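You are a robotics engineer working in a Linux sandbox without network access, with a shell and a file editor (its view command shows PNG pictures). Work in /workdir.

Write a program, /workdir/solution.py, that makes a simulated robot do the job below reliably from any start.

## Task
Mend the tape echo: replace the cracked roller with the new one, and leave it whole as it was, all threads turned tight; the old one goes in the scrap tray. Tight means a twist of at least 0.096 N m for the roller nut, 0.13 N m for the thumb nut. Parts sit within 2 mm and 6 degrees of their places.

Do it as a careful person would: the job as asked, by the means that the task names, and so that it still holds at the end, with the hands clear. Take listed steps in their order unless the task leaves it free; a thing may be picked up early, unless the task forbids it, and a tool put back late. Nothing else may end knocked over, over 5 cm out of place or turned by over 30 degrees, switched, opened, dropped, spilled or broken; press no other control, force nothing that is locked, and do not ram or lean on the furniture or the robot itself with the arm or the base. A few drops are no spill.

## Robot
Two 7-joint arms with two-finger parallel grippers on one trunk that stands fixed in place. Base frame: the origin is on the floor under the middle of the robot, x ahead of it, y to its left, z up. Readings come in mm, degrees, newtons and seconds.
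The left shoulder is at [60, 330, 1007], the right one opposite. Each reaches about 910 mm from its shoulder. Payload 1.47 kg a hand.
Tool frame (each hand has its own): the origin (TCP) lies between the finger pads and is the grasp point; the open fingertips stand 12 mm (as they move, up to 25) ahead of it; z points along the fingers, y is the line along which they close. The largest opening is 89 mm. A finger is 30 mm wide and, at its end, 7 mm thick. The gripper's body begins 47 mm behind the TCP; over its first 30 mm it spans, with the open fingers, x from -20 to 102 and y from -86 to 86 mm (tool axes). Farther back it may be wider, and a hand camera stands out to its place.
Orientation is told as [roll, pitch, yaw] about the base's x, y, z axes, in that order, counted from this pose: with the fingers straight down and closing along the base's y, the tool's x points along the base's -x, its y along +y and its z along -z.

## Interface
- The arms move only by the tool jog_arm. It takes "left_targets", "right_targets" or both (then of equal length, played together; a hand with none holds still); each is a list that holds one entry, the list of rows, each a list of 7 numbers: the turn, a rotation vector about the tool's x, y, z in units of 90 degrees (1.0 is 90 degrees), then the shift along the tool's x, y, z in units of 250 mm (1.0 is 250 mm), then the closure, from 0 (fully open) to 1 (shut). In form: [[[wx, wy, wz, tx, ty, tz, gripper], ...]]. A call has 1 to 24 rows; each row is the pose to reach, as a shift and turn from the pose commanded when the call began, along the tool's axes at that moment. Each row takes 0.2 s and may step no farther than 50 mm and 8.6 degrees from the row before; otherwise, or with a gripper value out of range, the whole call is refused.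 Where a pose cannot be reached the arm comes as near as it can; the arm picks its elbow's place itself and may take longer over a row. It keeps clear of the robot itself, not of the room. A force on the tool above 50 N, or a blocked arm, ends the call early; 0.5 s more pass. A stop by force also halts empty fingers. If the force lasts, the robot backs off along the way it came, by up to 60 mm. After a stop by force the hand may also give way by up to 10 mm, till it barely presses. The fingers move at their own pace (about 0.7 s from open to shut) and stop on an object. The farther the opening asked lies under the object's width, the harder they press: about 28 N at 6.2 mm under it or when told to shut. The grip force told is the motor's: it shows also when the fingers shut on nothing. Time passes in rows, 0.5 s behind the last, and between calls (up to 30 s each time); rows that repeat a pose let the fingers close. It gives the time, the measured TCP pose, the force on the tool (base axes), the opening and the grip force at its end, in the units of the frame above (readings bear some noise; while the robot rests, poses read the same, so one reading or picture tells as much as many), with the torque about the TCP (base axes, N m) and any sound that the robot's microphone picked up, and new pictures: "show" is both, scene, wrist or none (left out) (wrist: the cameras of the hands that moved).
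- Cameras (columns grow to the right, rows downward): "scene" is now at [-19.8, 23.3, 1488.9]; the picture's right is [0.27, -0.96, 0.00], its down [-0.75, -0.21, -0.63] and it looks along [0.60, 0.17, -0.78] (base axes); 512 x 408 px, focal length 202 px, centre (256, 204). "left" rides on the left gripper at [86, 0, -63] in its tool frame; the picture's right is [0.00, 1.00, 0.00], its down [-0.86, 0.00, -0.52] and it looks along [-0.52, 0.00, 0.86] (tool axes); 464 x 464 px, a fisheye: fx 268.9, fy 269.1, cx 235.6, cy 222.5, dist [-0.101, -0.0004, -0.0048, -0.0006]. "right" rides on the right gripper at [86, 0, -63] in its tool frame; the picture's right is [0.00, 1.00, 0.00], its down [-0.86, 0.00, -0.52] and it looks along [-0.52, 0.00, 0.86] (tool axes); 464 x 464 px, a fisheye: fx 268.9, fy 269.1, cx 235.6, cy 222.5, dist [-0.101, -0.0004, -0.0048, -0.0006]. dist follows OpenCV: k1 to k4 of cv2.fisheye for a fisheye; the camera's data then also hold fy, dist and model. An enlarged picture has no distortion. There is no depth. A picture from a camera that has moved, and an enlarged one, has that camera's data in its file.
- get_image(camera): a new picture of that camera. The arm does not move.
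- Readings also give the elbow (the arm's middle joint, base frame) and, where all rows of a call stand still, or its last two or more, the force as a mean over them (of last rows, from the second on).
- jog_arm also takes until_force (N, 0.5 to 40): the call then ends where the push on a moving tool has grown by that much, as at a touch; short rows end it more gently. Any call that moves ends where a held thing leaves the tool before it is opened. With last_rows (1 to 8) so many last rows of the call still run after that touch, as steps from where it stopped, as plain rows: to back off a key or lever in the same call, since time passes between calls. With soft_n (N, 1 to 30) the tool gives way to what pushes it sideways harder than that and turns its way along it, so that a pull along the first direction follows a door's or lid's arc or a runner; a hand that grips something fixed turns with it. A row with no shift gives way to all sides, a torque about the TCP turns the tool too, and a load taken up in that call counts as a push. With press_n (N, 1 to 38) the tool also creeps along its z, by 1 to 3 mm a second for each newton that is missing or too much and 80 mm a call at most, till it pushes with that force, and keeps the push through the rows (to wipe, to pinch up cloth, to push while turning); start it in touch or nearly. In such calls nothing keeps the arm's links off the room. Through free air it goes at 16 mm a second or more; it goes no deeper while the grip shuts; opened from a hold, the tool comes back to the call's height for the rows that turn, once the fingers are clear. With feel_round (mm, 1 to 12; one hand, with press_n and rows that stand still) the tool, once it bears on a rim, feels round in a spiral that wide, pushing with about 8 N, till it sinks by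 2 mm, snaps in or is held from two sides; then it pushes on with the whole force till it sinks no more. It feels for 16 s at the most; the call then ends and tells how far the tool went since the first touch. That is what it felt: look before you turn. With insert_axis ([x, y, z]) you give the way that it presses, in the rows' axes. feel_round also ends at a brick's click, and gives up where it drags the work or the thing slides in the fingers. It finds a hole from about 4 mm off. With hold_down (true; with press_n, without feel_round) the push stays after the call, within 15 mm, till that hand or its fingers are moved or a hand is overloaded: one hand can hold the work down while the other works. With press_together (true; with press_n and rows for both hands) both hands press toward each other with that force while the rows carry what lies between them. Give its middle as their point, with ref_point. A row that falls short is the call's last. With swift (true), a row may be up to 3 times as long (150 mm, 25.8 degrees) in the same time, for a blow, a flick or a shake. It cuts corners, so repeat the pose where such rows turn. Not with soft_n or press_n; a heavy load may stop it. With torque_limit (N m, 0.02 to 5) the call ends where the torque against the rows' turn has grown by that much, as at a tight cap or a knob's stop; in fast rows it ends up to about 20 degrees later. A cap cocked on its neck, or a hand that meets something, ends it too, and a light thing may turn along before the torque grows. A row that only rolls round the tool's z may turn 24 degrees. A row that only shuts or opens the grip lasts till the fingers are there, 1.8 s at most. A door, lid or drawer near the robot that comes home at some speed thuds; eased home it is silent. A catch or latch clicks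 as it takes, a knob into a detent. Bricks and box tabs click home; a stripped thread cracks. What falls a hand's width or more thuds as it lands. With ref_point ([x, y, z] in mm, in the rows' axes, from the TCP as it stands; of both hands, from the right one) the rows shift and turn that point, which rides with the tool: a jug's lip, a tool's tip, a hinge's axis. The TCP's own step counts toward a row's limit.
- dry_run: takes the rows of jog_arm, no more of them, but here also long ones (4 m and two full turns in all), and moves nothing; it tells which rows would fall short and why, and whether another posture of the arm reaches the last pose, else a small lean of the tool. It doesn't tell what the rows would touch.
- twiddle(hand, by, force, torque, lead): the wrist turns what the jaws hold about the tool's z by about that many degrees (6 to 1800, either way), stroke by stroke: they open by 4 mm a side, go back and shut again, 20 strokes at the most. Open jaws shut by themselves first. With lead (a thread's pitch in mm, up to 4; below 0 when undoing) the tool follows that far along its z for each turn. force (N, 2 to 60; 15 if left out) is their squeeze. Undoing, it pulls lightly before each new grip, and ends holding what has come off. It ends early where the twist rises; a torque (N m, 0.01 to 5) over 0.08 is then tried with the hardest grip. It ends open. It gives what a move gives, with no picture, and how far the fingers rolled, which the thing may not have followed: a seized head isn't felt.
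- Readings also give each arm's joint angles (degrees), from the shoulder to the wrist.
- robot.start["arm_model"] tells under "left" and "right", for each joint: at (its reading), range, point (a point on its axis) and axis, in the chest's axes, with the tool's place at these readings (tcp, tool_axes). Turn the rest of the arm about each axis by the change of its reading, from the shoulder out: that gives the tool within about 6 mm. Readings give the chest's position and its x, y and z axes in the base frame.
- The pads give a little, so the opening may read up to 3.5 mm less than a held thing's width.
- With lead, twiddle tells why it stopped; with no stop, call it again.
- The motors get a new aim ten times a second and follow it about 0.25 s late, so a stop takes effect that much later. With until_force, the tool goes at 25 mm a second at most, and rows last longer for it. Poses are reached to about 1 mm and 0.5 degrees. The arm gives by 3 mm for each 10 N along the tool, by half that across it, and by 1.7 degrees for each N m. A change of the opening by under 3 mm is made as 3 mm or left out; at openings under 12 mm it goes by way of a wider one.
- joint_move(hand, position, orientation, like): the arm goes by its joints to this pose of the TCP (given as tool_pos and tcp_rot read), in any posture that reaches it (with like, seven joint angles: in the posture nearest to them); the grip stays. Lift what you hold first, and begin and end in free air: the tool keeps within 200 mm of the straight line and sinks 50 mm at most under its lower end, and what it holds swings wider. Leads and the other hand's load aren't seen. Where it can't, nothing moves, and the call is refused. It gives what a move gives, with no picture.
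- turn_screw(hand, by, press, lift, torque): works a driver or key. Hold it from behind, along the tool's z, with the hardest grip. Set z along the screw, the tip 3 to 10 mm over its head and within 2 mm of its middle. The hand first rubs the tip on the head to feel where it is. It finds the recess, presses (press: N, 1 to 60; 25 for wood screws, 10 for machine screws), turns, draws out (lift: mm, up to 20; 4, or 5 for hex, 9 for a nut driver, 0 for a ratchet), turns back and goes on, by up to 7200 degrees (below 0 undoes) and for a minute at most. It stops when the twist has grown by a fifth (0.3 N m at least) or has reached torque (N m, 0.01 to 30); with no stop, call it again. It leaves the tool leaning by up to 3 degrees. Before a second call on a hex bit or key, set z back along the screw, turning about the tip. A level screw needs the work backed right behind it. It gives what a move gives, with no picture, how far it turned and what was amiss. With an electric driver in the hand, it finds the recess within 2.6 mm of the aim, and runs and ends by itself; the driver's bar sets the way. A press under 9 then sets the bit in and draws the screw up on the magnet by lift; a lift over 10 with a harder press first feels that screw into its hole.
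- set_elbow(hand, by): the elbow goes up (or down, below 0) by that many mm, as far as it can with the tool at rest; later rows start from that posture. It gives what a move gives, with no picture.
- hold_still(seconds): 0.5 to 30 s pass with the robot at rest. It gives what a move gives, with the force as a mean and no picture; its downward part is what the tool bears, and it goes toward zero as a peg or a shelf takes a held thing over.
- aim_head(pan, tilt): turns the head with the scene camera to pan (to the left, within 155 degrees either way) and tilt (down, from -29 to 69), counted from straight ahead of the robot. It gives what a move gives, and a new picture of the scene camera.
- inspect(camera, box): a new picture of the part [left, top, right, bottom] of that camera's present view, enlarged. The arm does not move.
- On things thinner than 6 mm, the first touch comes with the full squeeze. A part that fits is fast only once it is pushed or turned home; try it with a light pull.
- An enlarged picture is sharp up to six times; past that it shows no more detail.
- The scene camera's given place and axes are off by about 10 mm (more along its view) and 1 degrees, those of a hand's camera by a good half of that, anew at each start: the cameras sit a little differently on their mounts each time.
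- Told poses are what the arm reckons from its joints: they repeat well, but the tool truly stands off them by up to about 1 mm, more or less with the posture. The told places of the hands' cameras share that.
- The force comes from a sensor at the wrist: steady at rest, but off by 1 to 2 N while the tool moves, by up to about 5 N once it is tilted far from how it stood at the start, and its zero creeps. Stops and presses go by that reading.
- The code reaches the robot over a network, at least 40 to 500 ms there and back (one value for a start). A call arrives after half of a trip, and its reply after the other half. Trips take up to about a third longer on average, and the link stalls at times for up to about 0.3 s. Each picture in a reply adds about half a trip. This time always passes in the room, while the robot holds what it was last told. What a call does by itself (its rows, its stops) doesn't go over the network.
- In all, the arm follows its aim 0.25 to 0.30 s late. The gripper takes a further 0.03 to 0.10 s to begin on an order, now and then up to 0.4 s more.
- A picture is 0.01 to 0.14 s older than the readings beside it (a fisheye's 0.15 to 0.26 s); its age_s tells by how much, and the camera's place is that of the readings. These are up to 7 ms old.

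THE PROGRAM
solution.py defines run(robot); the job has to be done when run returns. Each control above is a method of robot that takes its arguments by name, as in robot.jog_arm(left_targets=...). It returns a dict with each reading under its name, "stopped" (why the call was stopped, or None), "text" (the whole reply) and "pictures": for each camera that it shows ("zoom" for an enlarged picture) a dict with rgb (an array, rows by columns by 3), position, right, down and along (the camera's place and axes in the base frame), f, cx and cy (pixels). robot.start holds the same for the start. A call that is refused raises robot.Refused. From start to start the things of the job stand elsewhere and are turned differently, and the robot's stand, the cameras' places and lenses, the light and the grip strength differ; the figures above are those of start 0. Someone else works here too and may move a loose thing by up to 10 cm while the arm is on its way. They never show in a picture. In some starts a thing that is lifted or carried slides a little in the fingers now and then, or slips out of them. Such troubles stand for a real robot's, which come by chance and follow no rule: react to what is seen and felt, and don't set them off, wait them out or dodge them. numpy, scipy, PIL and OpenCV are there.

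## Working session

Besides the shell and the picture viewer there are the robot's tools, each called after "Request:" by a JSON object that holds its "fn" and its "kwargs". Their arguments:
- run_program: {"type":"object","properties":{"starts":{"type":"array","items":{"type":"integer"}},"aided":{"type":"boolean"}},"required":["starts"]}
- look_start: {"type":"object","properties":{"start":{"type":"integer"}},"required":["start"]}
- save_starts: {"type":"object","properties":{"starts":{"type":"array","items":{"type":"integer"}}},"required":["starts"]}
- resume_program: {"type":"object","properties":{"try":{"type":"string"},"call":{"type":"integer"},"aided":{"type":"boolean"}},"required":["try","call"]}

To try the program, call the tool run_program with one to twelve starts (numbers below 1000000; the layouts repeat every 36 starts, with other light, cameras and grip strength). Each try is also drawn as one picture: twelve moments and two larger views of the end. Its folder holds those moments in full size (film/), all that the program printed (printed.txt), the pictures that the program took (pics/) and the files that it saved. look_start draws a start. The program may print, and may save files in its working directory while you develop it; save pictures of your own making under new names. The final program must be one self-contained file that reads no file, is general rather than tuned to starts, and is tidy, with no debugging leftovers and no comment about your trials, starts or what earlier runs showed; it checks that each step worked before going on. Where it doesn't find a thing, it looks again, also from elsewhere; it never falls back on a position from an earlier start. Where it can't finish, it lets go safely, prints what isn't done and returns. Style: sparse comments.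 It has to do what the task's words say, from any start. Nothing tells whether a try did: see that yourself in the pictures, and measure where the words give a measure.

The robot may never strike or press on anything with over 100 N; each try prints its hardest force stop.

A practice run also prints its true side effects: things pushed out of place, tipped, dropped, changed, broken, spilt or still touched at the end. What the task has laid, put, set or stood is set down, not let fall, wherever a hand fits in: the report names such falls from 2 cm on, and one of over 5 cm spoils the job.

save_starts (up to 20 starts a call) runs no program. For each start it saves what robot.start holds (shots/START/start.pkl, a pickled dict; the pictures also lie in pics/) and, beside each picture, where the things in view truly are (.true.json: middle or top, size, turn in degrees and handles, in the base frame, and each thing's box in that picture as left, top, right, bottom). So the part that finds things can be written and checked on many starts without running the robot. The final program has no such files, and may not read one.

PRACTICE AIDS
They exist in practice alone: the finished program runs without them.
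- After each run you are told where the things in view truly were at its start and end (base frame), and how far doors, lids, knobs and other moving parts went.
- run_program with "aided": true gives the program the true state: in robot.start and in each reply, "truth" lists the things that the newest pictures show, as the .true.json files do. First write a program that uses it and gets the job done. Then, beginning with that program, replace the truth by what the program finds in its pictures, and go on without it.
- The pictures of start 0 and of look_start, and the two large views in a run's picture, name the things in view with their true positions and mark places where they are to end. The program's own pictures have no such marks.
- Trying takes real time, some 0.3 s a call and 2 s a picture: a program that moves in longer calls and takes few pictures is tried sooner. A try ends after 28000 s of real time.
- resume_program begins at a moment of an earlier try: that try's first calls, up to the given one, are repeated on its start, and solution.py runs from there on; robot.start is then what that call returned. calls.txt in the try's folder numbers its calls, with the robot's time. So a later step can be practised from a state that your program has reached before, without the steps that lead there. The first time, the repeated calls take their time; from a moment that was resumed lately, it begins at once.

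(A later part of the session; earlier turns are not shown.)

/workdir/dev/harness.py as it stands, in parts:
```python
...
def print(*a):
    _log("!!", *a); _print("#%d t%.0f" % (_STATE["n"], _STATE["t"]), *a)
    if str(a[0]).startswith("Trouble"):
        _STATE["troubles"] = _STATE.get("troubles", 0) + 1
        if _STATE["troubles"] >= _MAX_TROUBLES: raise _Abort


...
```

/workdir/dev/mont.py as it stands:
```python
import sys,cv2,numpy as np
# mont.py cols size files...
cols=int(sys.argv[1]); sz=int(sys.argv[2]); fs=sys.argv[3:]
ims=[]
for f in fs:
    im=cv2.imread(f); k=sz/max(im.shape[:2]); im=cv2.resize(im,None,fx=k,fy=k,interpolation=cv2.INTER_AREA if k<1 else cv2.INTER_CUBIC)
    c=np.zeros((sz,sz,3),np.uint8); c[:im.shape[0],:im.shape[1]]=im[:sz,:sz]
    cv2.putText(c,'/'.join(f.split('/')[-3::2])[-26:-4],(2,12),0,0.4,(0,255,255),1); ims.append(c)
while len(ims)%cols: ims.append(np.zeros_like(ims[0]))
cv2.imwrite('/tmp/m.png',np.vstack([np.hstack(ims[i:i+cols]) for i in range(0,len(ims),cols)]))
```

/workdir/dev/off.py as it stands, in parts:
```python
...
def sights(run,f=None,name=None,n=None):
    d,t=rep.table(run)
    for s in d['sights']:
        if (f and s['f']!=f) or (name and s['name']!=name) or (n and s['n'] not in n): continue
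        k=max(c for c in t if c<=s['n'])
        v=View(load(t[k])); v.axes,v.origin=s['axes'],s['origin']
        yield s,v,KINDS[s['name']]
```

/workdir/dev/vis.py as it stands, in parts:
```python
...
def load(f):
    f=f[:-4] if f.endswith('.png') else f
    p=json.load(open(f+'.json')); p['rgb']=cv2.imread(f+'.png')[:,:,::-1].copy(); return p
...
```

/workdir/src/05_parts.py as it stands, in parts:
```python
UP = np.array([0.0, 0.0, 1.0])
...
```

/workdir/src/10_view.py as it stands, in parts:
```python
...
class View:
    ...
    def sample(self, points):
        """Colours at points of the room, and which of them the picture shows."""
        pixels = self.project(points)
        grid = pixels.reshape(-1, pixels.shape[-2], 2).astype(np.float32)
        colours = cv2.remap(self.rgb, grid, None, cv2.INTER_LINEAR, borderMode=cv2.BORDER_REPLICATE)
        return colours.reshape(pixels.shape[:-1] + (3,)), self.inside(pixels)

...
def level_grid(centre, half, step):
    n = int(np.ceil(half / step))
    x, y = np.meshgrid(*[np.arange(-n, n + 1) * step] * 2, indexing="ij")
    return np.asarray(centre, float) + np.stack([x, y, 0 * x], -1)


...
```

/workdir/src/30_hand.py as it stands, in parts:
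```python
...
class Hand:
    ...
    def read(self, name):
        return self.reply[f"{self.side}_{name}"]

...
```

```bash
cd /workdir; cat src/50_job.py; ls dev; cat dev/harness.py 2>/dev/null | head -150
```

```text
class Grip:
    """How a part lies in the fingers; noted while it still stands where it was taken."""

    def __init__(self, hand, part, view=None):
        self.hand, self.kind, self.view = hand, part.kind, view
        self.place, self.yaw = part.place, part.yaw
        self.tcp, self.axes = hand.measured()
        self.first = view and find_lie(view, self.kind, self.place, self.yaw)
        self.frame = self.axes.T @ turn_z(self.yaw)
        if view:
            hand.point = (self.place - self.tcp) @ self.axes

    def check(self):
        """Allow for a slide in the fingers; false where the part cannot be made out."""
        now = None if self.first is None else find_lie(self.hand.look_again(self.view), self.kind, self.place, self.yaw)
        if now is None:
            return False
        shift, tilt = np.split(now - self.first, 2)
        ray = self.place - self.view.origin
        seeming = np.linalg.norm(np.cross(shift, ray)) / np.linalg.norm(ray)
        if seeming > 0.4 or np.linalg.norm(tilt) > (0.5 if self.kind.length else 3):
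            tilt, tall = Rotation.from_rotvec(tilt, degrees=True).as_matrix(), self.kind.height * UP
            self.hand.point = (self.place + tall + shift - tilt @ tall - self.tcp) @ self.axes
            self.frame = self.axes.T @ tilt @ turn_z(self.yaw)
        return True

    def lean(self, turn):
        """The lean of the tool that sets the part upright."""
        axis = self.hand.attitude(turn, np.zeros(3)) @ self.frame[:, 2]
        return np.degrees(np.cross(axis, UP))

    def turn_for(self, yaw):
        """The turn of the hand that gives the part this yaw."""
        way = self.hand.attitude(self.hand.turn, self.lean(self.hand.turn)) @ self.frame[:, 0]
        return self.hand.turn + self.hand.sign * ((yaw - np.degrees(np.arctan2(way[1], way[0])) + 180) % 360 - 180)


class Job(Bench):
    """The handling of the parts. A step raises Trouble where it fails, and can then be begun again."""

    def prepare(self):
        for hand in self.hands:
            hand.rest()
        self.find_echo()
        nuts = {hand.side: self.persist(self.calibrate, hand)
                for hand in sorted(self.hands, key=lambda hand: hand is not self.busy)}
        across = nuts["left"] - nuts["right"]
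        if abs(np.linalg.norm(across) - 2 * STUD_Y) > 5:
            raise Trouble("the thumb nuts are not where they belong")
        self.origin = (nuts["left"] + nuts["right"]) / 2 - COVER_TOP * UP
        self.yaw = np.degrees(np.arctan2(-across[0], across[1]))

        def fitted(name, kind, y, z, tip):
            return Part(name, kind, self.at(0, y, z), self.origin[2] + tip, self.at(0, y, z), self.yaw)

        self.parts = [fitted("left thumb nut", THUMB_NUT, STUD_Y, COVER_TOP, STUD_TIP),
                      fitted("right thumb nut", THUMB_NUT, -STUD_Y, COVER_TOP, STUD_TIP),
                      fitted("head cover", COVER, 0, COVER_TOP - COVER.height, STUD_TIP),
                      fitted("roller nut", ROLLER_NUT, SPINDLE_Y, 82, SPINDLE_TIP),
                      fitted("spacer collar", COLLAR, SPINDLE_Y, 74, SPINDLE_TIP),
                      fitted("cracked roller", OLD_ROLLER, SPINDLE_Y, 60, SPINDLE_TIP),
                      fitted("new roller", NEW_ROLLER, SPINDLE_Y, 60, SPINDLE_TIP)]
        roller = self.parts[-1]
        roller.fitted, roller.lost = False, True
        self.map_table(roller)
        if roller.lost or not self.approach(self.use(self.nearest(roller.place)), roller):
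            self.search(roller)

    def persist(self, step, *arguments):
        for left in reversed(range(TRIES)):
            try:
                return step(*arguments)
            except Trouble as trouble:
                print(f"Trouble: {trouble}.")
                self.recover()
                if not left:
                    raise

    def recover(self):
        """Empty the working hand and lift it clear."""
        hand = self.busy
        part = hand.load
        try:
            if part:
                hand.go(hold=3)
                self.park(hand, part)
        except Trouble:
            if not hand.holds(part):
                part.place, part.fitted, part.lost, hand.load = hand.place, False, True, None
        if not hand.load:
            if hand.closure == 1:
                hand.fingers(hand.read("opening") + 9)
            self.rise(hand)

    def approach(self, hand, part):
        """Bring the open hand over the part; false if it is not there."""
        hand.point = grip_point(part.kind)
        self.rise(hand)
        hand.fingers(part.kind.opening)
        if part.fitted:
            self.over(hand, part.place, self.seat_turn(hand, part), max(CARRY, self.local(part.place)[2] + 35))
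        else:
            self.over(hand, part.place, self.best_grip(hand, part, part.place, part.yaw)[0])
        return self.measure(hand, part)

    def hover(self, hand, part, turn):
        hand.go(part.place + 35 * UP, turn)
        if not self.measure(hand, part, 6):
            part.lost = True
            raise Trouble(f"the {part.name} is no longer where it was")

    def grasp(self, hand, part):
        """Lower the open fingers round the part and shut them."""
        turn = hand.turn
        if part.kind.length:
            turn += (hand.sign * part.yaw - turn) % 180 - 90
        lean = hand.lean_for(part.place, turn)
        sunk = 15 * np.sin(np.radians(np.linalg.norm(lean))) + 2 - part.kind.bite
        place = part.place + max(0, sunk) * UP
        hand.go(place + (part.kind.height + 3) * UP, turn, lean)
        if hand.go(place, lean=lean, step=4, until_force=8):
            hand.go(place + 35 * UP)
            raise Trouble(f"the fingers have met something at the {part.name}")
        hand.fingers(0)
        if not hand.holds(part):
            hand.fingers(part.kind.opening)
            part.lost = True
            raise Trouble(f"the fingers have missed the {part.name}")

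    def note_grip(self, hand, part):
        hand.load = part
        self.grip = Grip(hand, part, self.measure(hand, part, 6))

    def pick(self, part, hand=None):
        """Take up a loose part."""
        if part.lost or not self.approach(self.use(hand or self.nearest(part.place)), part):
            self.search(part)
            raise Trouble(f"the {part.name} has been found in another place")
        hand = self.busy
        turn, hand.point[0], room = self.best_grip(hand, part, part.place, part.yaw)
        if room < 0.5:
            raise Trouble(f"the fingers have no room beside the {part.name}")
        self.over(hand, part.place, turn)
        self.hover(hand, part, turn)
        self.grasp(hand, part)
        self.note_grip(hand, part)
        hand.go(hand.place + 15 * UP, lean=hand.lean, step=8)
        return hand

    def set_down(self, hand, part, place, turn):
        self.over(hand, place, turn)
        self.grip.check()
        if part.kind.length:
            turn = self.grip.turn_for(self.yaw)
        lean = self.grip.lean(turn)
        hand.go(place + 30 * UP, turn, lean, step=25)
        landed = (hand.go(place + 6 * UP, lean=lean, step=5, until_force=5)
                  or hand.go(place - 6 * UP, lean=lean, step=1.6, until_force=3))
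        if not landed or hand.actual[2] > place[2] + 7:
            self.bare &= np.linalg.norm((self.grid - place)[..., :2], axis=-1) > 30
            raise Trouble(f"the {part.name} has not come to stand")
        part.place, part.yaw, part.fitted = level(hand.actual, place[2]), self.yaw, False
        self.release(hand, part)

    def release(self, hand, part):
        hand.load = None
        hand.fingers(part.kind.opening)
        hand.go(hand.place + 35 * UP, step=20)

    def park(self, hand, part, hands=()):
        self.rise(hand)
        self.set_down(hand, part, *self.free_spot(hand, part, [hand, *hands]))
        part.lost = not self.measure(hand, part)

    def fetch(self, hand, part):
        """Get a loose part squarely into the hand, by way of a free spot if it lies too far off or hemmed in."""
        for _ in range(3):
            near = not part.lost and apart(hand.shoulder, part.place) < 700
            holder = self.pick(part, hand if near else None)
            if near and abs(hand.point[0] - part.kind.aside) < 3:
                return
            self.park(holder, part, [hand])
        raise Trouble(f"the {part.name} is not to be gripped squarely")

    def unscrew(self, hand, nut):
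        for _ in range(6):
            hand.twiddle(-1800)
            if hand.holds(nut):
                hand.load, self.grip = nut, Grip(hand, nut)
                return
        raise Trouble(f"the {nut.name} does not come off")

    def lift_off(self, part):
        """Take a part off its stud or spindle."""
        hand = self.use(self.nearest(part.seat))
        if not self.approach(hand, part):
            part.lost = True
            raise Trouble(f"the {part.name} is not on its seat")
        self.hover(hand, part, hand.turn)
        self.grasp(hand, part)
        if part.kind.twist:
            for other in self.parts:
                if apart(other.seat, part.seat) < 1:
                    other.seat = level(part.place, other.seat[2])
            self.unscrew(hand, part)
        else:
            if part.kind.length:
                part.seat, self.yaw = level(part.place, part.seat[2]), part.yaw
            self.note_grip(hand, part)
        if hand.go(level(hand.place, max(part.tip + 4, hand.place[2] + 2)), step=4, until_force=15):
            self.release(hand, part)
            part.lost = True
            raise Trouble(f"the {part.name} sticks")
        part.fitted = False
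        return hand

    def take_off(self, part, *hands):
        if part.lost:
            self.search(part)
        if part.fitted:
            self.park(self.lift_off(part), part, hands)
        elif self.local(part.place)[2] > DECK / 2:
            self.park(self.pick(part), part, hands)
        if part.lost:
            raise Trouble(f"the {part.name} is not where it was laid")

    def discard(self, part):
        hand = self.nearest(self.at(0, 280, 0) if self.tray is None else self.tray)
        if part.lost:
            self.search(part)
        if part.fitted and self.nearest(part.seat) is hand:
            self.lift_off(part)
        else:
            self.take_off(part, hand)
            self.fetch(hand, part)
        self.spot_tray(hand)
        self.set_down(hand, part, self.tray, 30)
        if not self.measure(hand, part):
            part.lost = True
            raise Trouble(f"the {part.name} is not in the tray")

    def insert(self, hand, part, turn):
        """Lower the held part over the end of its stud or spindle: to its seat, or a nut to its first thread."""
        entry = part.tip - part.kind.hollow
        goal = entry - 1.2 if part.kind.twist else part.seat[2]
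        self.over(hand, part.seat, turn)
        if not self.grip.check() or np.linalg.norm(self.grip.lean(turn)) > 4:
            raise Trouble(f"the {part.name} does not lie straight in the fingers")
        if part.kind.length:
            turn = self.grip.turn_for(self.yaw)
        hand.go(level(part.seat, part.tip + 4), turn, step=15)
        hand.settle()
        hand.go(level(part.seat, goal - 3), step=1.6, until_force=4)
        for _ in range(3):
            if hand.actual[2] < goal + 0.7:
                return
            hand.go(hold=2, press_n=6, feel_round=3)
            if part.kind.twist:
                return
            hand.go(level(hand.place, goal - 3), step=1.6, until_force=6)
        if hand.actual[2] > goal + 2:
            raise Trouble(f"the {part.name} does not go home")

    def start_thread(self, hand, nut):
        """Turn the nut on under a light push, and try it with a pull."""
        self.insert(hand, nut, 160 + 130 * hand.sign)
        hand.go(turn=160 - 130 * hand.sign, press_n=4)
        hand.go(hand.place + 1.5 * UP)
        if not hand.go(hand.place + 7 * UP, step=1.2, until_force=4):
            raise Trouble(f"the {nut.name} has not caught its thread")
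        hand.go(hand.place - 0.7 * UP)

    def tighten(self, hand, nut):
        for _ in range(6):
            hand.twiddle(1800, torque=nut.kind.twist)
            if "twist" in (hand.reply["stopped"] or ""):
                hand.go(hand.place + 35 * UP, step=20)
                return
        raise Trouble(f"the {nut.name} does not come tight")

    def put_on(self, part):
        hand = self.nearest(part.seat)
        if part.lost:
            self.search(part)
        if part.fitted and not part.kind.twist and part.place[2] > part.seat[2] + 1.5:
            self.park(self.lift_off(part), part)
        if not part.fitted:
            self.fetch(hand, part)
            if part.kind.twist:
                self.start_thread(hand, part)
            else:
                self.insert(hand, part, self.grip.turn_for(self.yaw) if part.kind.length else self.seat_turn(hand, part))
            part.place, part.yaw, part.fitted = level(part.seat, hand.actual[2]), self.yaw, True
            self.release(hand, part)
        if part.kind.twist:
            self.use(hand).point = grip_point(part.kind)
            self.hover(hand, part, self.seat_turn(hand, part))
            self.grasp(hand, part)
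            self.tighten(hand, part)
        rise = self.gauge(self.use(hand), part)
        if rise is None or abs(rise) > 1.5:
            part.lost = True
            raise Trouble(f"the {part.name} is not on its seat")
        part.place = part.seat

    def steps(self):
        left_nut, right_nut, cover, roller_nut, collar, old, new = self.parts
        return [*((f"taking off the {part.name}", self.take_off, part)
                  for part in (left_nut, right_nut, cover, roller_nut, collar)),
                (f"laying the {old.name} in the scrap tray", self.discard, old),
                *((f"fitting the {part.name}", self.put_on, part)
                  for part in (new, collar, roller_nut, cover, right_nut, left_nut))]


def run(robot):
    job = Job(robot)
    todo = ["everything"]
    try:
        job.prepare()
        steps = job.steps()
        todo = [name for name, _, _ in steps]
        for _, step, part in steps:
            job.persist(step, part)
            todo.pop(0)
    except (Trouble, robot.Refused) as trouble:
        print(f"Stopped: {trouble}. Not done: {', '.join(todo)}.")
    try:
        if job.busy:
            job.rest(job.busy)
    except (Trouble, robot.Refused) as trouble:
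        print(f"The hand is not back at rest: {trouble}.")
    if not todo:
        print("The roller is replaced and the echo is closed.")
base.py
build.sh
cal.py
e1.py
e10.py
e2.py
e3.py
e4.py
e5.py
e6.py
e7.py
e8.py
e9.py
ed.py
harness.py
lg.py
mont.py
off.py
rep.py
resume.sh
vis.py


# ---------------- development harness (not part of the final program) ----------------
import pickle as _pickle, sys as _sys, time as _time, traceback as _tb, json as _json
np.set_printoptions(precision=2, suppress=True, linewidth=220)
_LOG = None
_STATE = {"n": 0, "truth": [], "t": 0}


def _log(*a):
    _LOG.write(" ".join(str(x) for x in a) + "\n"); _LOG.flush()


def _stack():
    f, names = _sys._getframe(2), []
    while f:
        n = f.f_code.co_name
        if n not in ("jog", "follow", "persist", "run", "_run", "<module>", "<genexpr>", "<listcomp>", "wrapped", "call") and f.f_code.co_filename == _stack.__code__.co_filename:
            names.append(n)
        f = f.f_back
    return "/".join(names[::-1][-4:])


class _Proxy:
    def __init__(self, robot):
        self._r, self.start, self.Refused, self.replies = robot, robot.start, robot.Refused, []
        self._keep(robot.start)

    def _keep(self, r):
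        d = dict(r); d["pictures"] = {k: {a: b for a, b in v.items() if a != "rgb"} for k, v in r.get("pictures", {}).items()}
        self.replies.append(d)

    def __getattr__(self, name):
        def call(**k):
            r = getattr(self._r, name)(**k)
            _STATE["n"] += 1; n = _STATE["n"]; self._keep(r)
            if r.get("pictures") and "truth" in r: _STATE["truth"] = r["truth"]
            _STATE["t"] = r.get("time_s", _STATE["t"])
            h = k.get("hand") or ("left" if "left_targets" in k else "right" if "right_targets" in k else None)
            if h:
                o = {a: b for a, b in k.items() if not a.endswith("targets") and a != "hand"}
                _log(n, "t%.0f" % r["time_s"], _stack(), h[0], o or "", "p", r[h + "_tool_pos"], r[h + "_tcp_rot"], "F", r[h + "_force"], "Mz", r[h + "_moment"][2], "op", r[h + "_opening"], r[h + "_finger_force"], "j7", r[h + "_joint angles"][6], "el", r[h + "_elbow"][1])
                for l in r["text"].split("\n"):
                    if l and not l.startswith(("left_", "right_", "chest", "head pan", "time_s", "stops so far", "left joints allow", "right joints allow")):
                        _log("      >", l[:230].replace("the force on the tool changed by as much as was asked; the commanded pose now lies on the row's line, as far along as the tool got", "touch"))
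            else:
                _log(n, _stack(), name, k.get("camera", ""))
            return r
        return call


_NAMES = {THUMB_NUT: "thumb nut", ROLLER_NUT: "roller nut", COLLAR: "spacer collar", OLD_ROLLER: "cracked roller", NEW_ROLLER: "new roller", COVER: "head cover"}
_SIGHTS = []


def _true(kind, place):
    ts = [t for t in _STATE["truth"] if t["name"] == _NAMES[kind]]
    t = min(ts, key=lambda t: apart(t["centre"], place)) if ts else None
    return t and (t["centre"], t.get("tilt"), t.get("yaw"))


_LAST = {}
_fit_edges, _match_part = fit_edges, match_part


def fit_edges(*a):
    _LAST["fit"] = r = _fit_edges(*a); return r


def match_part(*a, **k):
    _LAST["match"] = r = _match_part(*a, **k); return r


def _watch(name):
    f = globals()[name]

    def wrapped(view, kind, place, yaw, *a):
        _LAST.clear()
        r = f(view, kind, place, yaw, *a)
        out = (r[0] - place, round(r[1], 2)) if isinstance(r, tuple) else r if r is None else np.round(r, 2)
        fit = _LAST.get("fit")
        _log("     ", name, _NAMES[kind], np.array(place), "->", out, "scores", [round(float(m[0]), 2) for m in _LAST.get("match", [])],
             fit and "swell %.2f share %.2f" % (fit[0][6], fit[1]), "| true", _true(kind, place))
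        _SIGHTS.append(dict(n=_STATE["n"], f=name, name=_NAMES[kind], place=np.array(place), yaw=yaw, a=a, axes=view.axes, origin=view.origin, found=r, truth=_true(kind, place), stack=_stack()))
        return r
    globals()[name] = wrapped


for _n in ("sight", "find_rise", "find_lie"): _watch(_n)


def _trace(cls, name):
    f = getattr(cls, name)

    def wrapped(self, *a, **k):
        r = f(self, *a, **k)
        extra = ""
        if name == "calibrate": extra = (a[0].mount, self.origin)
        if name == "find_echo": extra = (self.origin, self.yaw)
        if name == "note_grip": extra = (a[0].point,)
        if name == "check": extra = (self.hand.point, self.lean(self.hand.turn))
        if name == "map_table": extra = (self.origin, self.yaw, self.tray, self.tray_yaw, a[0].place, a[0].lost)
        _log("   ==", name, [getattr(x, "name", "") for x in a], r if not isinstance(r, Hand) else "", extra)
        return r
    setattr(cls, name, wrapped)


for _n in ("calibrate", "find_echo", "map_table", "search", "free_spot"): _trace(Bench, _n)
for _n in ("note_grip", "take_off", "put_on", "discard"): _trace(Job, _n)
_trace(Grip, "check")
_run, _print, _steps, _prepare = run, print, Job.steps, Job.prepare
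_RESUME = globals().get("_RESUME")
_MAX_TROUBLES = globals().get("_MAX_TROUBLES", 6)


def _snapshot(job, index):
    def plain(o, skip): return {k: v for k, v in vars(o).items() if k not in skip}
    state = dict(index=index, job=plain(job, ("hands", "busy", "parts", "grip", "grid")), busy=job.hands.index(job.busy), grid=job.grid[104, 104],
                 hands=[plain(h, ("robot", "reply", "load")) for h in job.hands], parts=[dict(plain(p, ("kind",)), kind=_NAMES[p.kind]) for p in job.parts])
    for h in state["hands"]: h["lens"] = dict(h["lens"], rgb=np.zeros((464, 464, 3), np.uint8))
    import zlib
    open("state_%02d_call%d.pkz" % (index, _STATE["n"] + _STATE.get("base", 0)), "wb").write(zlib.compress(_pickle.dumps(state)))


def _steps_dev(job):
    def staged(i, step):
        def f(part):
            if _STATE.get("stage") != i: _snapshot(job, i); _STATE["stage"] = i
            return step(part)
        return f
    return [(n, staged(i, s), p) for i, (n, s, p) in enumerate(_steps(job))][_STATE.get("first", 0):globals().get("_LAST_STEP")]


def _restore(job):
    import zlib, base64
    state = _pickle.loads(zlib.decompress(base64.b64decode(_RESUME[1])))
    vars(job).update(state["job"]); job.grid = level_grid(state["grid"], 520, 5)
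    for h, d in zip(job.hands, state["hands"]): vars(h).update(d)
    kinds = {v: k for k, v in _NAMES.items()}
    job.parts = [Part(**dict(d, kind=kinds[d["kind"]])) for d in state["parts"]]
    job.busy = job.hands[state["busy"]]; _STATE["first"] = state["index"]; _STATE["base"] = _RESUME[0]


Job.steps = _steps_dev
if _RESUME:
    Job.prepare = _restore

    def _bare_init(self, robot, side):
        self.robot, self.side, self.reply, self.load = robot, side, robot.start, None
    Hand.__init__ = _bare_init
```

```bash
cd /workdir; sed -n 150,260p dev/harness.py; cat dev/ed.py dev/off.py dev/resume.sh dev/rep.py dev/lg.py; ls runs | tr '\n' ' '; df -h . | tail -1
```

```text
    Hand.__init__ = _bare_init


class _Abort(Exception):
    pass


def print(*a):
    _log("!!", *a); _print("#%d t%.0f" % (_STATE["n"], _STATE["t"]), *a)
    if str(a[0]).startswith("Trouble"):
        _STATE["troubles"] = _STATE.get("troubles", 0) + 1
        if _STATE["troubles"] >= _MAX_TROUBLES: raise _Abort


def run(robot):
    global _LOG
    _LOG = open("log.txt", "w")
    proxy = _Proxy(robot); t0 = _time.time()
    try:
        if _RESUME: proxy.start = proxy.hold_still(seconds=0.5)
        _run(proxy)
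    except _Abort:
        _print("aborted")
    except Exception:
        print(_tb.format_exc()[-900:])
    finally:
        _pickle.dump(dict(replies=proxy.replies, sights=_SIGHTS), open("replies.pkl", "wb"))
        _print("calls", _STATE["n"], "sim", _STATE["t"], "real %.0f" % (_time.time() - t0))
P,V,F,H,B,J=['/workdir/src/'+n for n in ('05_parts.py','10_view.py','20_find.py','30_hand.py','40_bench.py','50_job.py')]
def sub(p,a,b):
    s=open(p).read(); assert s.count(a)>=1,(p,a); open(p,'w').write(s.replace(a,b))
def between(p,a,b,new):
    s=open(p).read(); i=s.index(a); j=s.index(b,i) if b else len(s); open(p,'w').write(s[:i]+new+s[j:])
import sys,glob,pickle,numpy as np,cv2
sys.path.insert(0,'/workdir/dev')
from vis import load
import rep
src=''.join(open(f).read() for f in sorted(glob.glob('/workdir/src/*.py')))
exec(src)
np.set_printoptions(precision=2,suppress=True,linewidth=200)
KINDS={"thumb nut":THUMB_NUT,"roller nut":ROLLER_NUT,"spacer collar":COLLAR,"cracked roller":OLD_ROLLER,"new roller":NEW_ROLLER,"head cover":COVER}
def sights(run,f=None,name=None,n=None):
    d,t=rep.table(run)
    for s in d['sights']:
        if (f and s['f']!=f) or (name and s['name']!=name) or (n and s['n'] not in n): continue
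        k=max(c for c in t if c<=s['n'])
        v=View(load(t[k])); v.axes,v.origin=s['axes'],s['origin']
        yield s,v,KINDS[s['name']]
#!/bin/bash
# resume.sh runs/X/state_NN_callC.pkz [python lines] : builds a dev solution that goes on from that state
c=$(echo $1 | sed 's/.*call\([0-9]*\).*/\1/')
echo "_RESUME = ($c, '$(base64 -w0 $1)')" > /tmp/resume.py; shift
for l in "$@"; do echo "$l" >> /tmp/resume.py; done
/workdir/dev/build.sh dev /tmp/resume.py; echo call $c
import pickle,glob,os,sys,json,cv2,numpy as np
sys.path.insert(0,'/workdir/dev')
from vis import load
def table(run):
    """call number -> picture file"""
    d=pickle.load(open(f'/workdir/runs/{run}/replies.pkl','rb'))
    fs=[f for f in sorted(glob.glob(f'/workdir/runs/{run}/pics/*.png'),key=lambda f:int(os.path.basename(f).split('_')[0])) if not os.path.basename(f).startswith('000_')]
    ns=[i for i,r in enumerate(d['replies']) if i and r['pictures']]
    return d,dict(zip(ns,fs))
if __name__=='__main__':
    # rep.py cols size run:call ...
    fs=[]
    for a in sys.argv[3:]:
        run,ns=a.split(':'); t=table(run)[1]; fs+=[t[max(c for c in t if c<=int(n))] for n in ns.split(",")]
    os.system(f'python3 /workdir/dev/mont.py {sys.argv[1]} {sys.argv[2]} '+' '.join(fs))
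import sys,re
# lg.py run from to [width]
run,a,b=sys.argv[1],int(sys.argv[2]),int(sys.argv[3]); w=int(sys.argv[4]) if len(sys.argv)>4 else 200
n=0
for l in open(f'/workdir/runs/{run}/log.txt'):
    m=re.match(r'(\d+) ',l)
    if m: n=int(m.group(1))
    if a<=n<=b and not re.search(r'inspect|settle hold_still',l):
        l=re.sub(r'np\.float64\(([-\d.]+?\.\d{1,2})\d*\)',r'\1',l); l=l.replace('array(','').replace('])',']').replace(', ',' ')
        l=re.sub(r' +',' ',l); l=re.sub(r'^(\d+ t\d+ )\S*?([^/ ]+/[^/ ]+) ',r'\1\2 ',l); l=re.sub(r' el [-\d.]+','',l)
        print(l.rstrip()[:w])
002_start0 003_start0 004_start0 005_start0 006_start0 007_start0 008_start0 009_start0 010_start0 011_start1 011_start13 011_start4 011_start5 012_start0 012_start1 012_start8 013_start0 014_start0 014_start1 014_start8 015_start0 015_start1 015_start10 015_start13 015_start2 015_start3 015_start4 015_start5 015_start6 015_start8 /dev/vda        252G  2.0G   80G   3% /
```

View /workdir/start0/pics/000_scene.png

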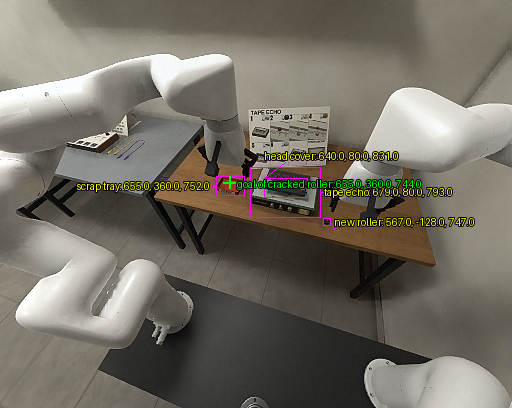

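```bash
cd /workdir; cat > /tmp/a.py <<'EOF'
exec(open('/workdir/dev/off.py').read())
ims=[]
for run in ['015_start0','015_start1','015_start2','015_start4','015_start10','015_start13']:
    row=[]
    for s,v,k in sights(run,'sight','spacer collar'):
        if s['found'] is None: continue
        top=s['found'][0]+k.height*UP
        g=level_grid(top,14,0.14)
        c,_=v.sample(g)
        im=np.clip(c,0,255).astype(np.uint8)[::-1,::-1].copy()
        im=cv2.cvtColor(im,cv2.COLOR_RGB2BGR)
        cv2.putText(im,f"{s['n']} {s['stack'].split('/')[-2]}",(2,12),0,0.4,(0,255,255),1)
        row.append(im)
    row=(row+[np.zeros_like(row[0])]*8)[:8]
    ims.append(np.hstack(row))
cv2.imwrite('/tmp/m.png',np.vstack(ims))
EOF
python3 /tmp/a.py
```

```text
(no output)
```

View /tmp/m.png

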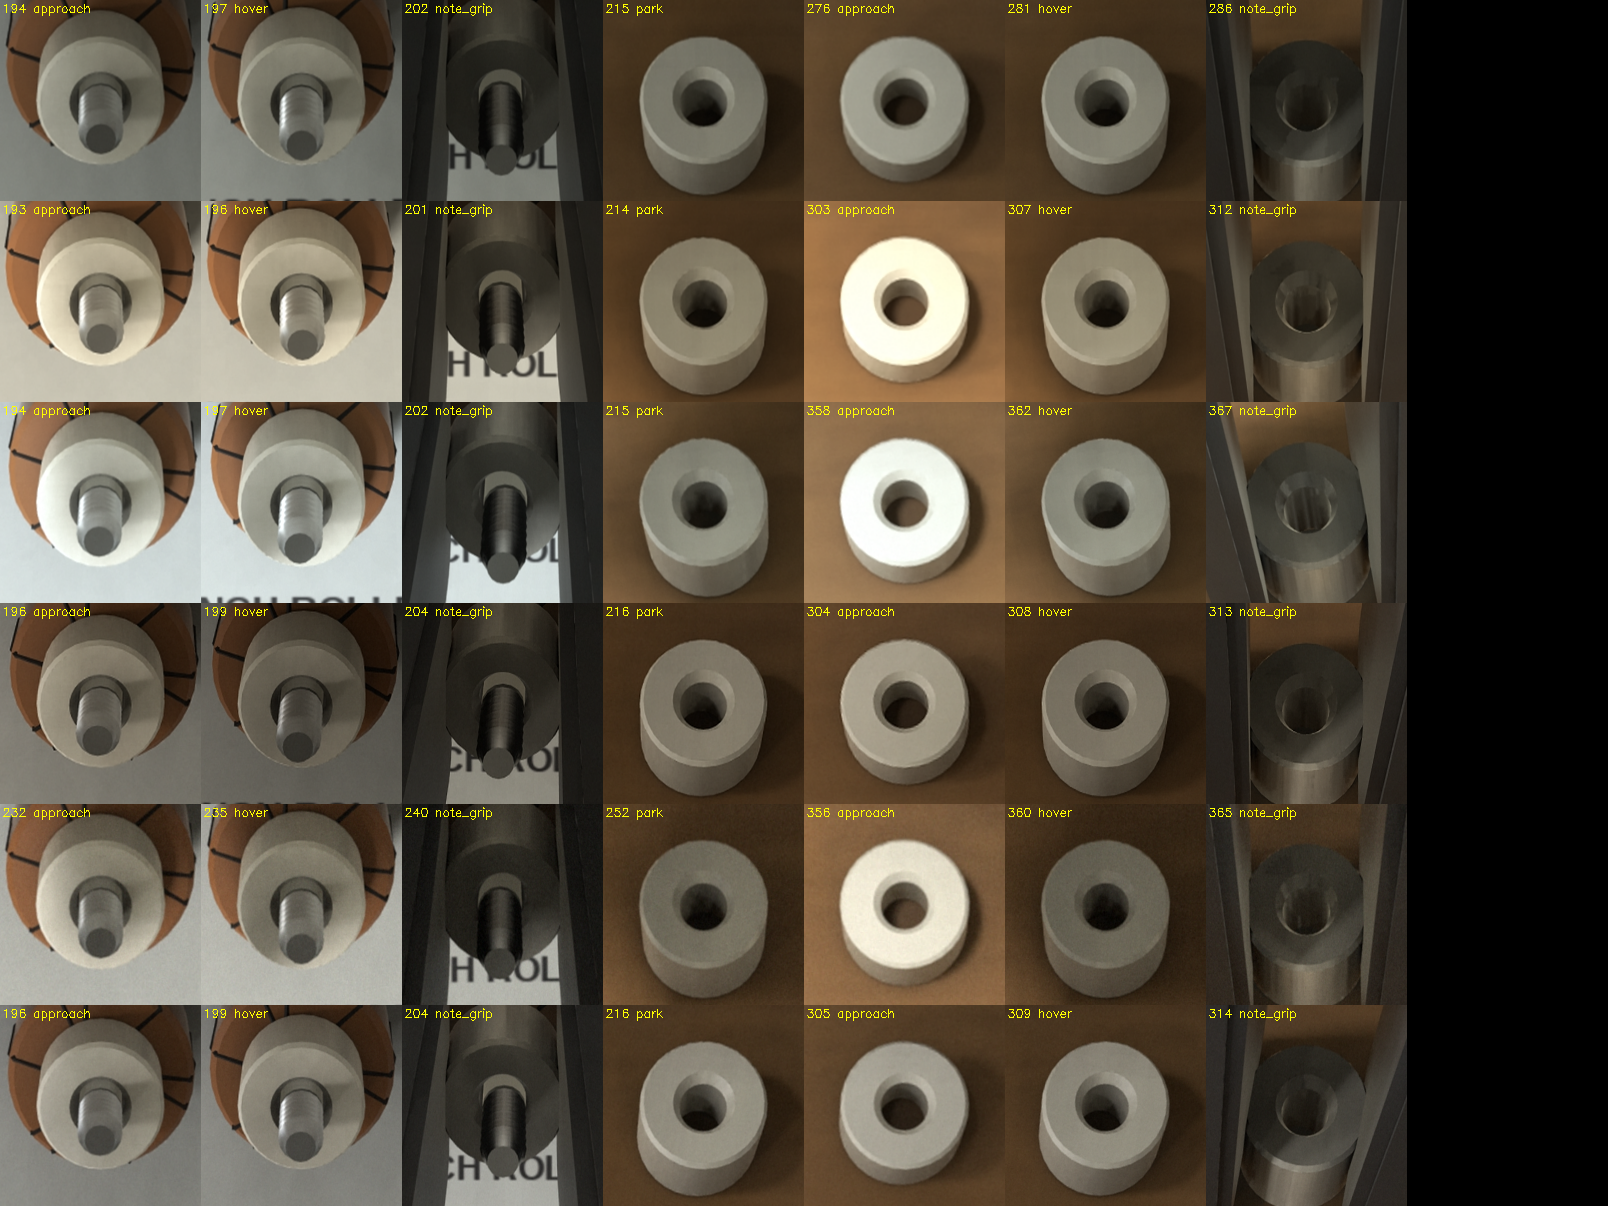

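```bash
cd /workdir; cat > /tmp/a.py <<'EOF'
import pickle,glob,numpy as np
np.set_printoptions(precision=1,suppress=True,linewidth=200)
for r in sorted(glob.glob('runs/01[45]*')):
    d=pickle.load(open(r+'/replies.pkl','rb'))
    first=None
    for s in d['sights']:
        if s['f']!='find_lie': continue
        if 'check' not in s['stack']: first=s; continue
        if s['found'] is None or first['found'] is None: print(r,s['n'],s['name'],'None'); continue
        df=s['found']-first['found']
        if np.abs(df[:3]).max()>0.5 or np.abs(df[3:]).max()>1: print(r[5:],s['n'],s['name'],df,s['truth'])
d=pickle.load(open('runs/015_start0/replies.pkl','rb'))
seen={}
for rr in d['replies']:
    for t in rr.get('truth',[]): seen[t['name']]=t
for t in seen.values(): print({k:v for k,v in t.items() if k not in('box',)})
EOF
python3 /tmp/a.py | cut -c1-260; ls runs/015_start0; tail -5 runs/015_start0/printed.txt
```

```text
014_start0 202 spacer collar [ 1.6  0.   1.6  0.3 -1.1  0. ] ([515.0, -98.0, 869.0], 0, 165.0)
014_start0 280 spacer collar [-0.4 -0.8  0.8 -0.3  0.4 -0. ] ([640.0, 55.0, 870.0], 0, -76.0)
014_start1 204 spacer collar [ 2.2  0.2  2.2  0.1 -1.9  0. ] ([525.0, 20.0, 870.0], 0, 60.0)
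014_start8 204 spacer collar [ 0.3 -0.1  1.6  0.6  0.   0. ] ([564.0, 190.0, 871.0], 0, 135.0)
015_start0 156 head cover [ 1.5 -0.  -3.9  0.   8.8  0. ] ([590.0, 581.0, 868.0], 0, -90.0)
015_start0 208 spacer collar [ 0.8  0.1  0.8 -0.2 -0.6 -0. ] ([522.0, 65.0, 870.0], 0, 90.0)
015_start0 318 roller nut [ 0.3  0.  -1.9  0.   0.1  0. ] ([640.0, 54.0, 869.0], 0, 2.0)
015_start0 421 thumb nut [-0.1 -0.4  2.5 -0.2 -0.2 -0. ] ([640.0, 155.0, 875.0], 0, 2.0)
015_start1 207 spacer collar [ 1.4  0.1  1.3  0.  -1.  -0. ] ([521.0, -95.0, 870.0], 0, 90.0)
015_start10 245 spacer collar [ 1.7 -0.   1.6  0.2 -1.6  0. ] ([569.0, -95.0, 870.0], 0, 92.0)
015_start10 370 spacer collar [ 1.  -0.1 -1.  -0.  -1.   0. ] ([689.0, -95.0, 870.0], 0, -89.0)
015_start10 502 thumb nut [ 0.6 -0.1  2.   0.2 -0.3  0. ] ([691.0, 4.0, 874.0], 1, -34.0)
015_start13 209 spacer collar [ 1.7 -0.1  1.7  0.2 -1.7  0. ] ([580.0, 120.0, 870.0], 0, 80.0)
015_start13 406 head cover [ 0.4  0.5  0.9 -0.7  0.3  0.4] ([691.0, 31.0, 873.0], 0, -90.0)
015_start2 318 new roller [ 0.5  0.4 -0.7 -2.7  1.8  0. ] ([613.0, -233.0, 871.0], 3, -72.0)
015_start2 343 new roller [ 0.   0.3 -0.3  1.   0.1 -0. ] ([640.0, -45.0, 872.0], 1, 8.0)
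015_start2 437 head cover [ 3.1 -1.   0.2  0.3 -0.6 -0.1] ([641.0, -19.0, 866.0], 0, -90.0)
015_start3 160 head cover [ 0.1 -0.2 -3.   0.   0.4  0.1] ([669.0, -432.0, 872.0], 0, -90.0)
015_start3 211 spacer collar [ 1.2 -0.1  1.   0.5 -1.  -0. ] ([521.0, -95.0, 870.0], 0, 90.0)
015_start3 267 cracked roller [-0.4  0.1  0.4  0.1  1.1  0. ] ([655.0, 208.0, 873.0], 0, 121.0)
015_start4 209 spacer collar [ 1.3 -0.1  1.2  0.2 -1.5  0. ] ([520.0, 5.0, 869.0], 0, 91.0)
015_start4 384 head cover [ 0.   0.7 -0.2 -0.1 -0.4 -0.1] ([640.0, 31.0, 873.0], 0, -90.0)
015_start5 211 spacer collar [ 1.3 -0.   1.2  0.1 -1.3  0. ] ([531.0, -109.0, 869.0], 0, 100.0)
015_start6 205 spacer collar [ 1.4 -0.1  1.3 -0.1 -1.1  0. ] ([532.0, -110.0, 870.0], 0, 100.0)
015_start8 354 head cover [-0.2  0.3  0.6 -0.4 -0.2 -0.3] ([691.0, 80.0, 875.0], 0, -90.0)
{'name': 'new roller', 'centre': [640.0, 55.0, 807.0], 'size': [27.0, 27.0, 14.0], 'yaw': 178.0, 'tilt': 0, 'foot_top_z': [800.0, 814.0]}
{'name': 'head cover', 'centre': [641.0, 81.0, 831.0], 'size': [184.0, 56.0, 15.0], 'yaw': -90.0, 'tilt': 0, 'foot_top_z': [824.0, 839.0]}
{'name': 'thumb nut', 'centre': [640.0, 5.0, 845.0], 'size': [24.0, 23.0, 12.0], 'yaw': -7.0, 'tilt': 0, 'foot_top_z': [839.0, 851.0]}
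{'name': 'echo scrap', 'top': [655.0, 360.0, 744.0], 'size': [114.0, 84.0], 'yaw': -90.0}
{'name': 'scrap tray', 'centre': [655.0, 360.0, 752.0], 'size': [120.0, 90.0, 25.0], 'yaw': -90.0, 'tilt': 0, 'foot_top_z': [740.0, 765.0]}
{'name': 'tape echo', 'centre': [680.0, 80.0, 793.0], 'size': [300.0, 231.0, 107.0], 'yaw': -90.0, 'tilt': 0, 'foot_top_z': [740.0, 847.0]}
{'name': 'leaflet', 'centre': [977.0, 134.0, 873.0], 'size': [420.0, 193.0, 265.0], 'yaw': -70.0, 'tilt': 0, 'foot_top_z': [740.0, 1005.0]}
{'name': 'spacer collar', 'centre': [640.0, 55.0, 818.0], 'size': [17.0, 17.0, 8.0], 'yaw': -90.0, 'tilt': 0, 'foot_top_z': [814.0, 822.0]}
{'name': 'roller nut', 'centre': [640.0, 55.0, 827.0], 'size': [21.0, 20.0, 10.0], 'yaw': 1.0, 'tilt': 0, 'foot_top_z': [822.0, 832.0]}
{'name': 'cracked roller', 'centre': [655.0, 361.0, 751.0], 'size': [27.0, 27.0, 14.0], 'yaw': 120.0, 'tilt': 0, 'foot_top_z': [744.0, 758.0]}
calls.txt
film
film.png
log.txt
pics
printed.txt
replies.pkl
solution.py
state_00_call88.pkz
state_01_call113.pkz
state_02_call139.pkz
state_03_call163.pkz
state_04_call188.pkz
state_05_call215.pkz
state_06_call243.pkz
state_07_call269.pkz
state_08_call298.pkz
state_09_call339.pkz
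state_10_call363.pkz
state_11_call404.pkz
#443 t1536 The roller is replaced and the echo is closed.
calls 443 sim 1535.7 real 2159
```

```bash
cd /workdir; cat > /tmp/a.py <<'EOF'
import pickle,glob,numpy as np
from scipy.spatial.transform import Rotation as R
np.set_printoptions(precision=1,suppress=True,linewidth=200)
D=np.diag([-1.,1,-1])
tot=0
for r in sorted(glob.glob('runs/01[2345]*')):
    try: d=pickle.load(open(r+'/replies.pkl','rb'))
    except Exception: continue
    hold={'left':None,'right':None}
    last=None
    for i,rr in enumerate(d['replies']):
        if 'left_tool_pos' in rr: last=rr
        for h in hold:
            if last[h+'_finger_force']<5: hold[h]=None; continue
            if not rr.get('pictures') or 'truth' not in rr: continue
            ax=R.from_euler('xyz',last[h+'_tcp_rot'],degrees=True).as_matrix()@D
            c=[(t,(np.array(t['centre'])-last[h+'_tool_pos'])@ax) for t in rr['truth'] if 'centre' in t]
            c=[x for x in c if np.linalg.norm(x[1])<40 and abs(x[1][1])<5]
            if not c: continue
            t,p=min(c,key=lambda x:np.linalg.norm(x[1]-[0,0,20]))
            if hold[h] is None or hold[h][0]!=t['name']: hold[h]=(t['name'],p,i); tot+=1
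            elif np.abs(p-hold[h][1]).max()>1.5 or t['tilt']>1: print(r[5:],hold[h][2],i,t['name'],hold[h][1],p-hold[h][1],t['tilt'],last[h+'_tcp_rot'])
print(tot)
EOF
python3 /tmp/a.py | cut -c1-200
```

```text
014_start0 222 229 cracked roller [ 5.4 -0.1 24.1] [-1.6 -0.1  0.5] 0 [-0.2, 0.2, 30.2]
014_start0 250 254 new roller [ 3.8 -0.7 24.6] [ 1.6  1.  -0.7] 1 [0.2, -0.1, -179.7]
014_start0 276 280 spacer collar [-1.5 -1.1 22.5] [ 1.8  1.4 -0.3] 0 [0.1, -0.1, -179.9]
014_start1 224 228 cracked roller [ 4.2  0.4 25.6] [ 0.9 -1.6  0.5] 0 [0.1, -0.2, -90.0]
014_start8 200 204 spacer collar [-0.6  0.2 22.9] [-0.1  0.1 -1.6] 0 [-0.2, 0.1, 45.0]
015_start0 152 156 head cover [-0.6 -0.7 15.6] [-0.1  0.3  5.8] 0 [0.2, 0.2, 90.0]
015_start0 202 208 spacer collar [-0.2 -0.3 21.9] [-2.   0.2  0.1] 0 [-0.1, -0.2, 0.2]
015_start0 229 234 cracked roller [ 6.3  0.3 23.7] [-2.2 -0.1  0.4] 0 [0.0, 0.0, 30.3]
015_start0 257 261 new roller [ 3.8 -0.8 24.1] [ 1.8  0.8 -0.1] 0 [0.0, 0.1, -179.8]
015_start0 286 291 spacer collar [-1.7  0.3 22.6] [ 2.4 -0.5  0.1] 0 [0.1, 0.2, 180.0]
015_start0 313 318 roller nut [-0.4  0.1 21.9] [-0.3  0.2  1.6] 0 [0.0, -0.2, -70.1]
015_start0 417 421 thumb nut [-0.3  0.7 20.8] [-0.8 -0.1 -3.3] 0 [-0.1, -0.1, -70.4]
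015_start10 240 245 spacer collar [ 0.4  1.8 22.6] [-0.7 -2.5  0.1] 0 [-0.1, 0.0, 0.5]
015_start10 266 271 cracked roller [ 5.7  1.3 25.4] [-1.2 -2.3 -0.6] 0 [0.3, -0.1, -9.7]
015_start10 337 341 new roller [ 7.  -0.1 25. ] [-1.7  1.  -0.1] 0 [0.1, 0.0, -179.6]
015_start10 431 435 head cover [-1.2 -0.8 16.7] [-0.5  1.7  0.8] 0 [0.2, -0.1, -89.8]
015_start10 456 461 thumb nut [ 1.1  1.4 21.1] [-1.5 -2.8 -0.4] 1 [0.0, -0.2, -29.9]
015_start10 497 502 thumb nut [-0.8 -0.5 21. ] [-0.2  0.7 -2.4] 1 [0.4, -0.3, -70.1]
015_start2 202 208 spacer collar [-0.6  1.4 23. ] [-1.  -2.6  0.2] 0 [0.0, 0.0, 10.0]
015_start2 229 235 cracked roller [ 5.5  1.6 25.7] [-1.5 -2.5  0.2] 0 [0.0, -0.2, 0.1]
015_start2 314 318 new roller [-12.6  -1.1  27. ] [0.5 1.6 0.3] 3 [-0.1, -0.1, 110.1]
015_start2 367 372 spacer collar [-0.1 -1.1 22.9] [ 0.8  2.8 -0.2] 0 [-0.2, 0.0, -179.4]
015_start2 393 397 roller nut [-0.2  1.4 22.2] [-1.1 -2.1 -0.1] 0 [-0.1, -0.1, -30.2]
015_start2 433 437 head cover [-1.7 -0.4 16.7] [0.8 0.4 7.2] 0 [0.0, -0.1, -89.9]
015_start3 156 160 head cover [-0.4 -0.3 16.2] [-1.2 -0.2  2.8] 0 [0.0, -0.2, -90.0]
015_start6 199 205 spacer collar [-0.6  0.4 23.2] [-1.9 -1.3 -0. ] 0 [0.3, 0.0, 10.0]
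015_start6 226 232 cracked roller [ 5.5  0.7 24.6] [-1.6 -0.6  0. ] 0 [0.2, 0.1, 0.2]
015_start6 300 304 new roller [ 1.9 -1.4 25.1] [-0.1  0.8 -0.6] 5 [0.1, 0.0, -40.0]
015_start6 325 329 new roller [ 3.2 -0.2 24.9] [ 2.9  1.1 -0.1] 0 [0.1, 0.1, 180.0]
015_start6 445 450 thumb nut [ 0.5 -0.1 20.7] [-2.1  0.7 -0.3] 0 [0.0, 0.1, -30.0]
111
```

```bash
cd /workdir; python3 dev/rep.py 3 480 015_start2:433,437 015_start0:152,156 015_start3:156,160
```

```text
(no output)
```

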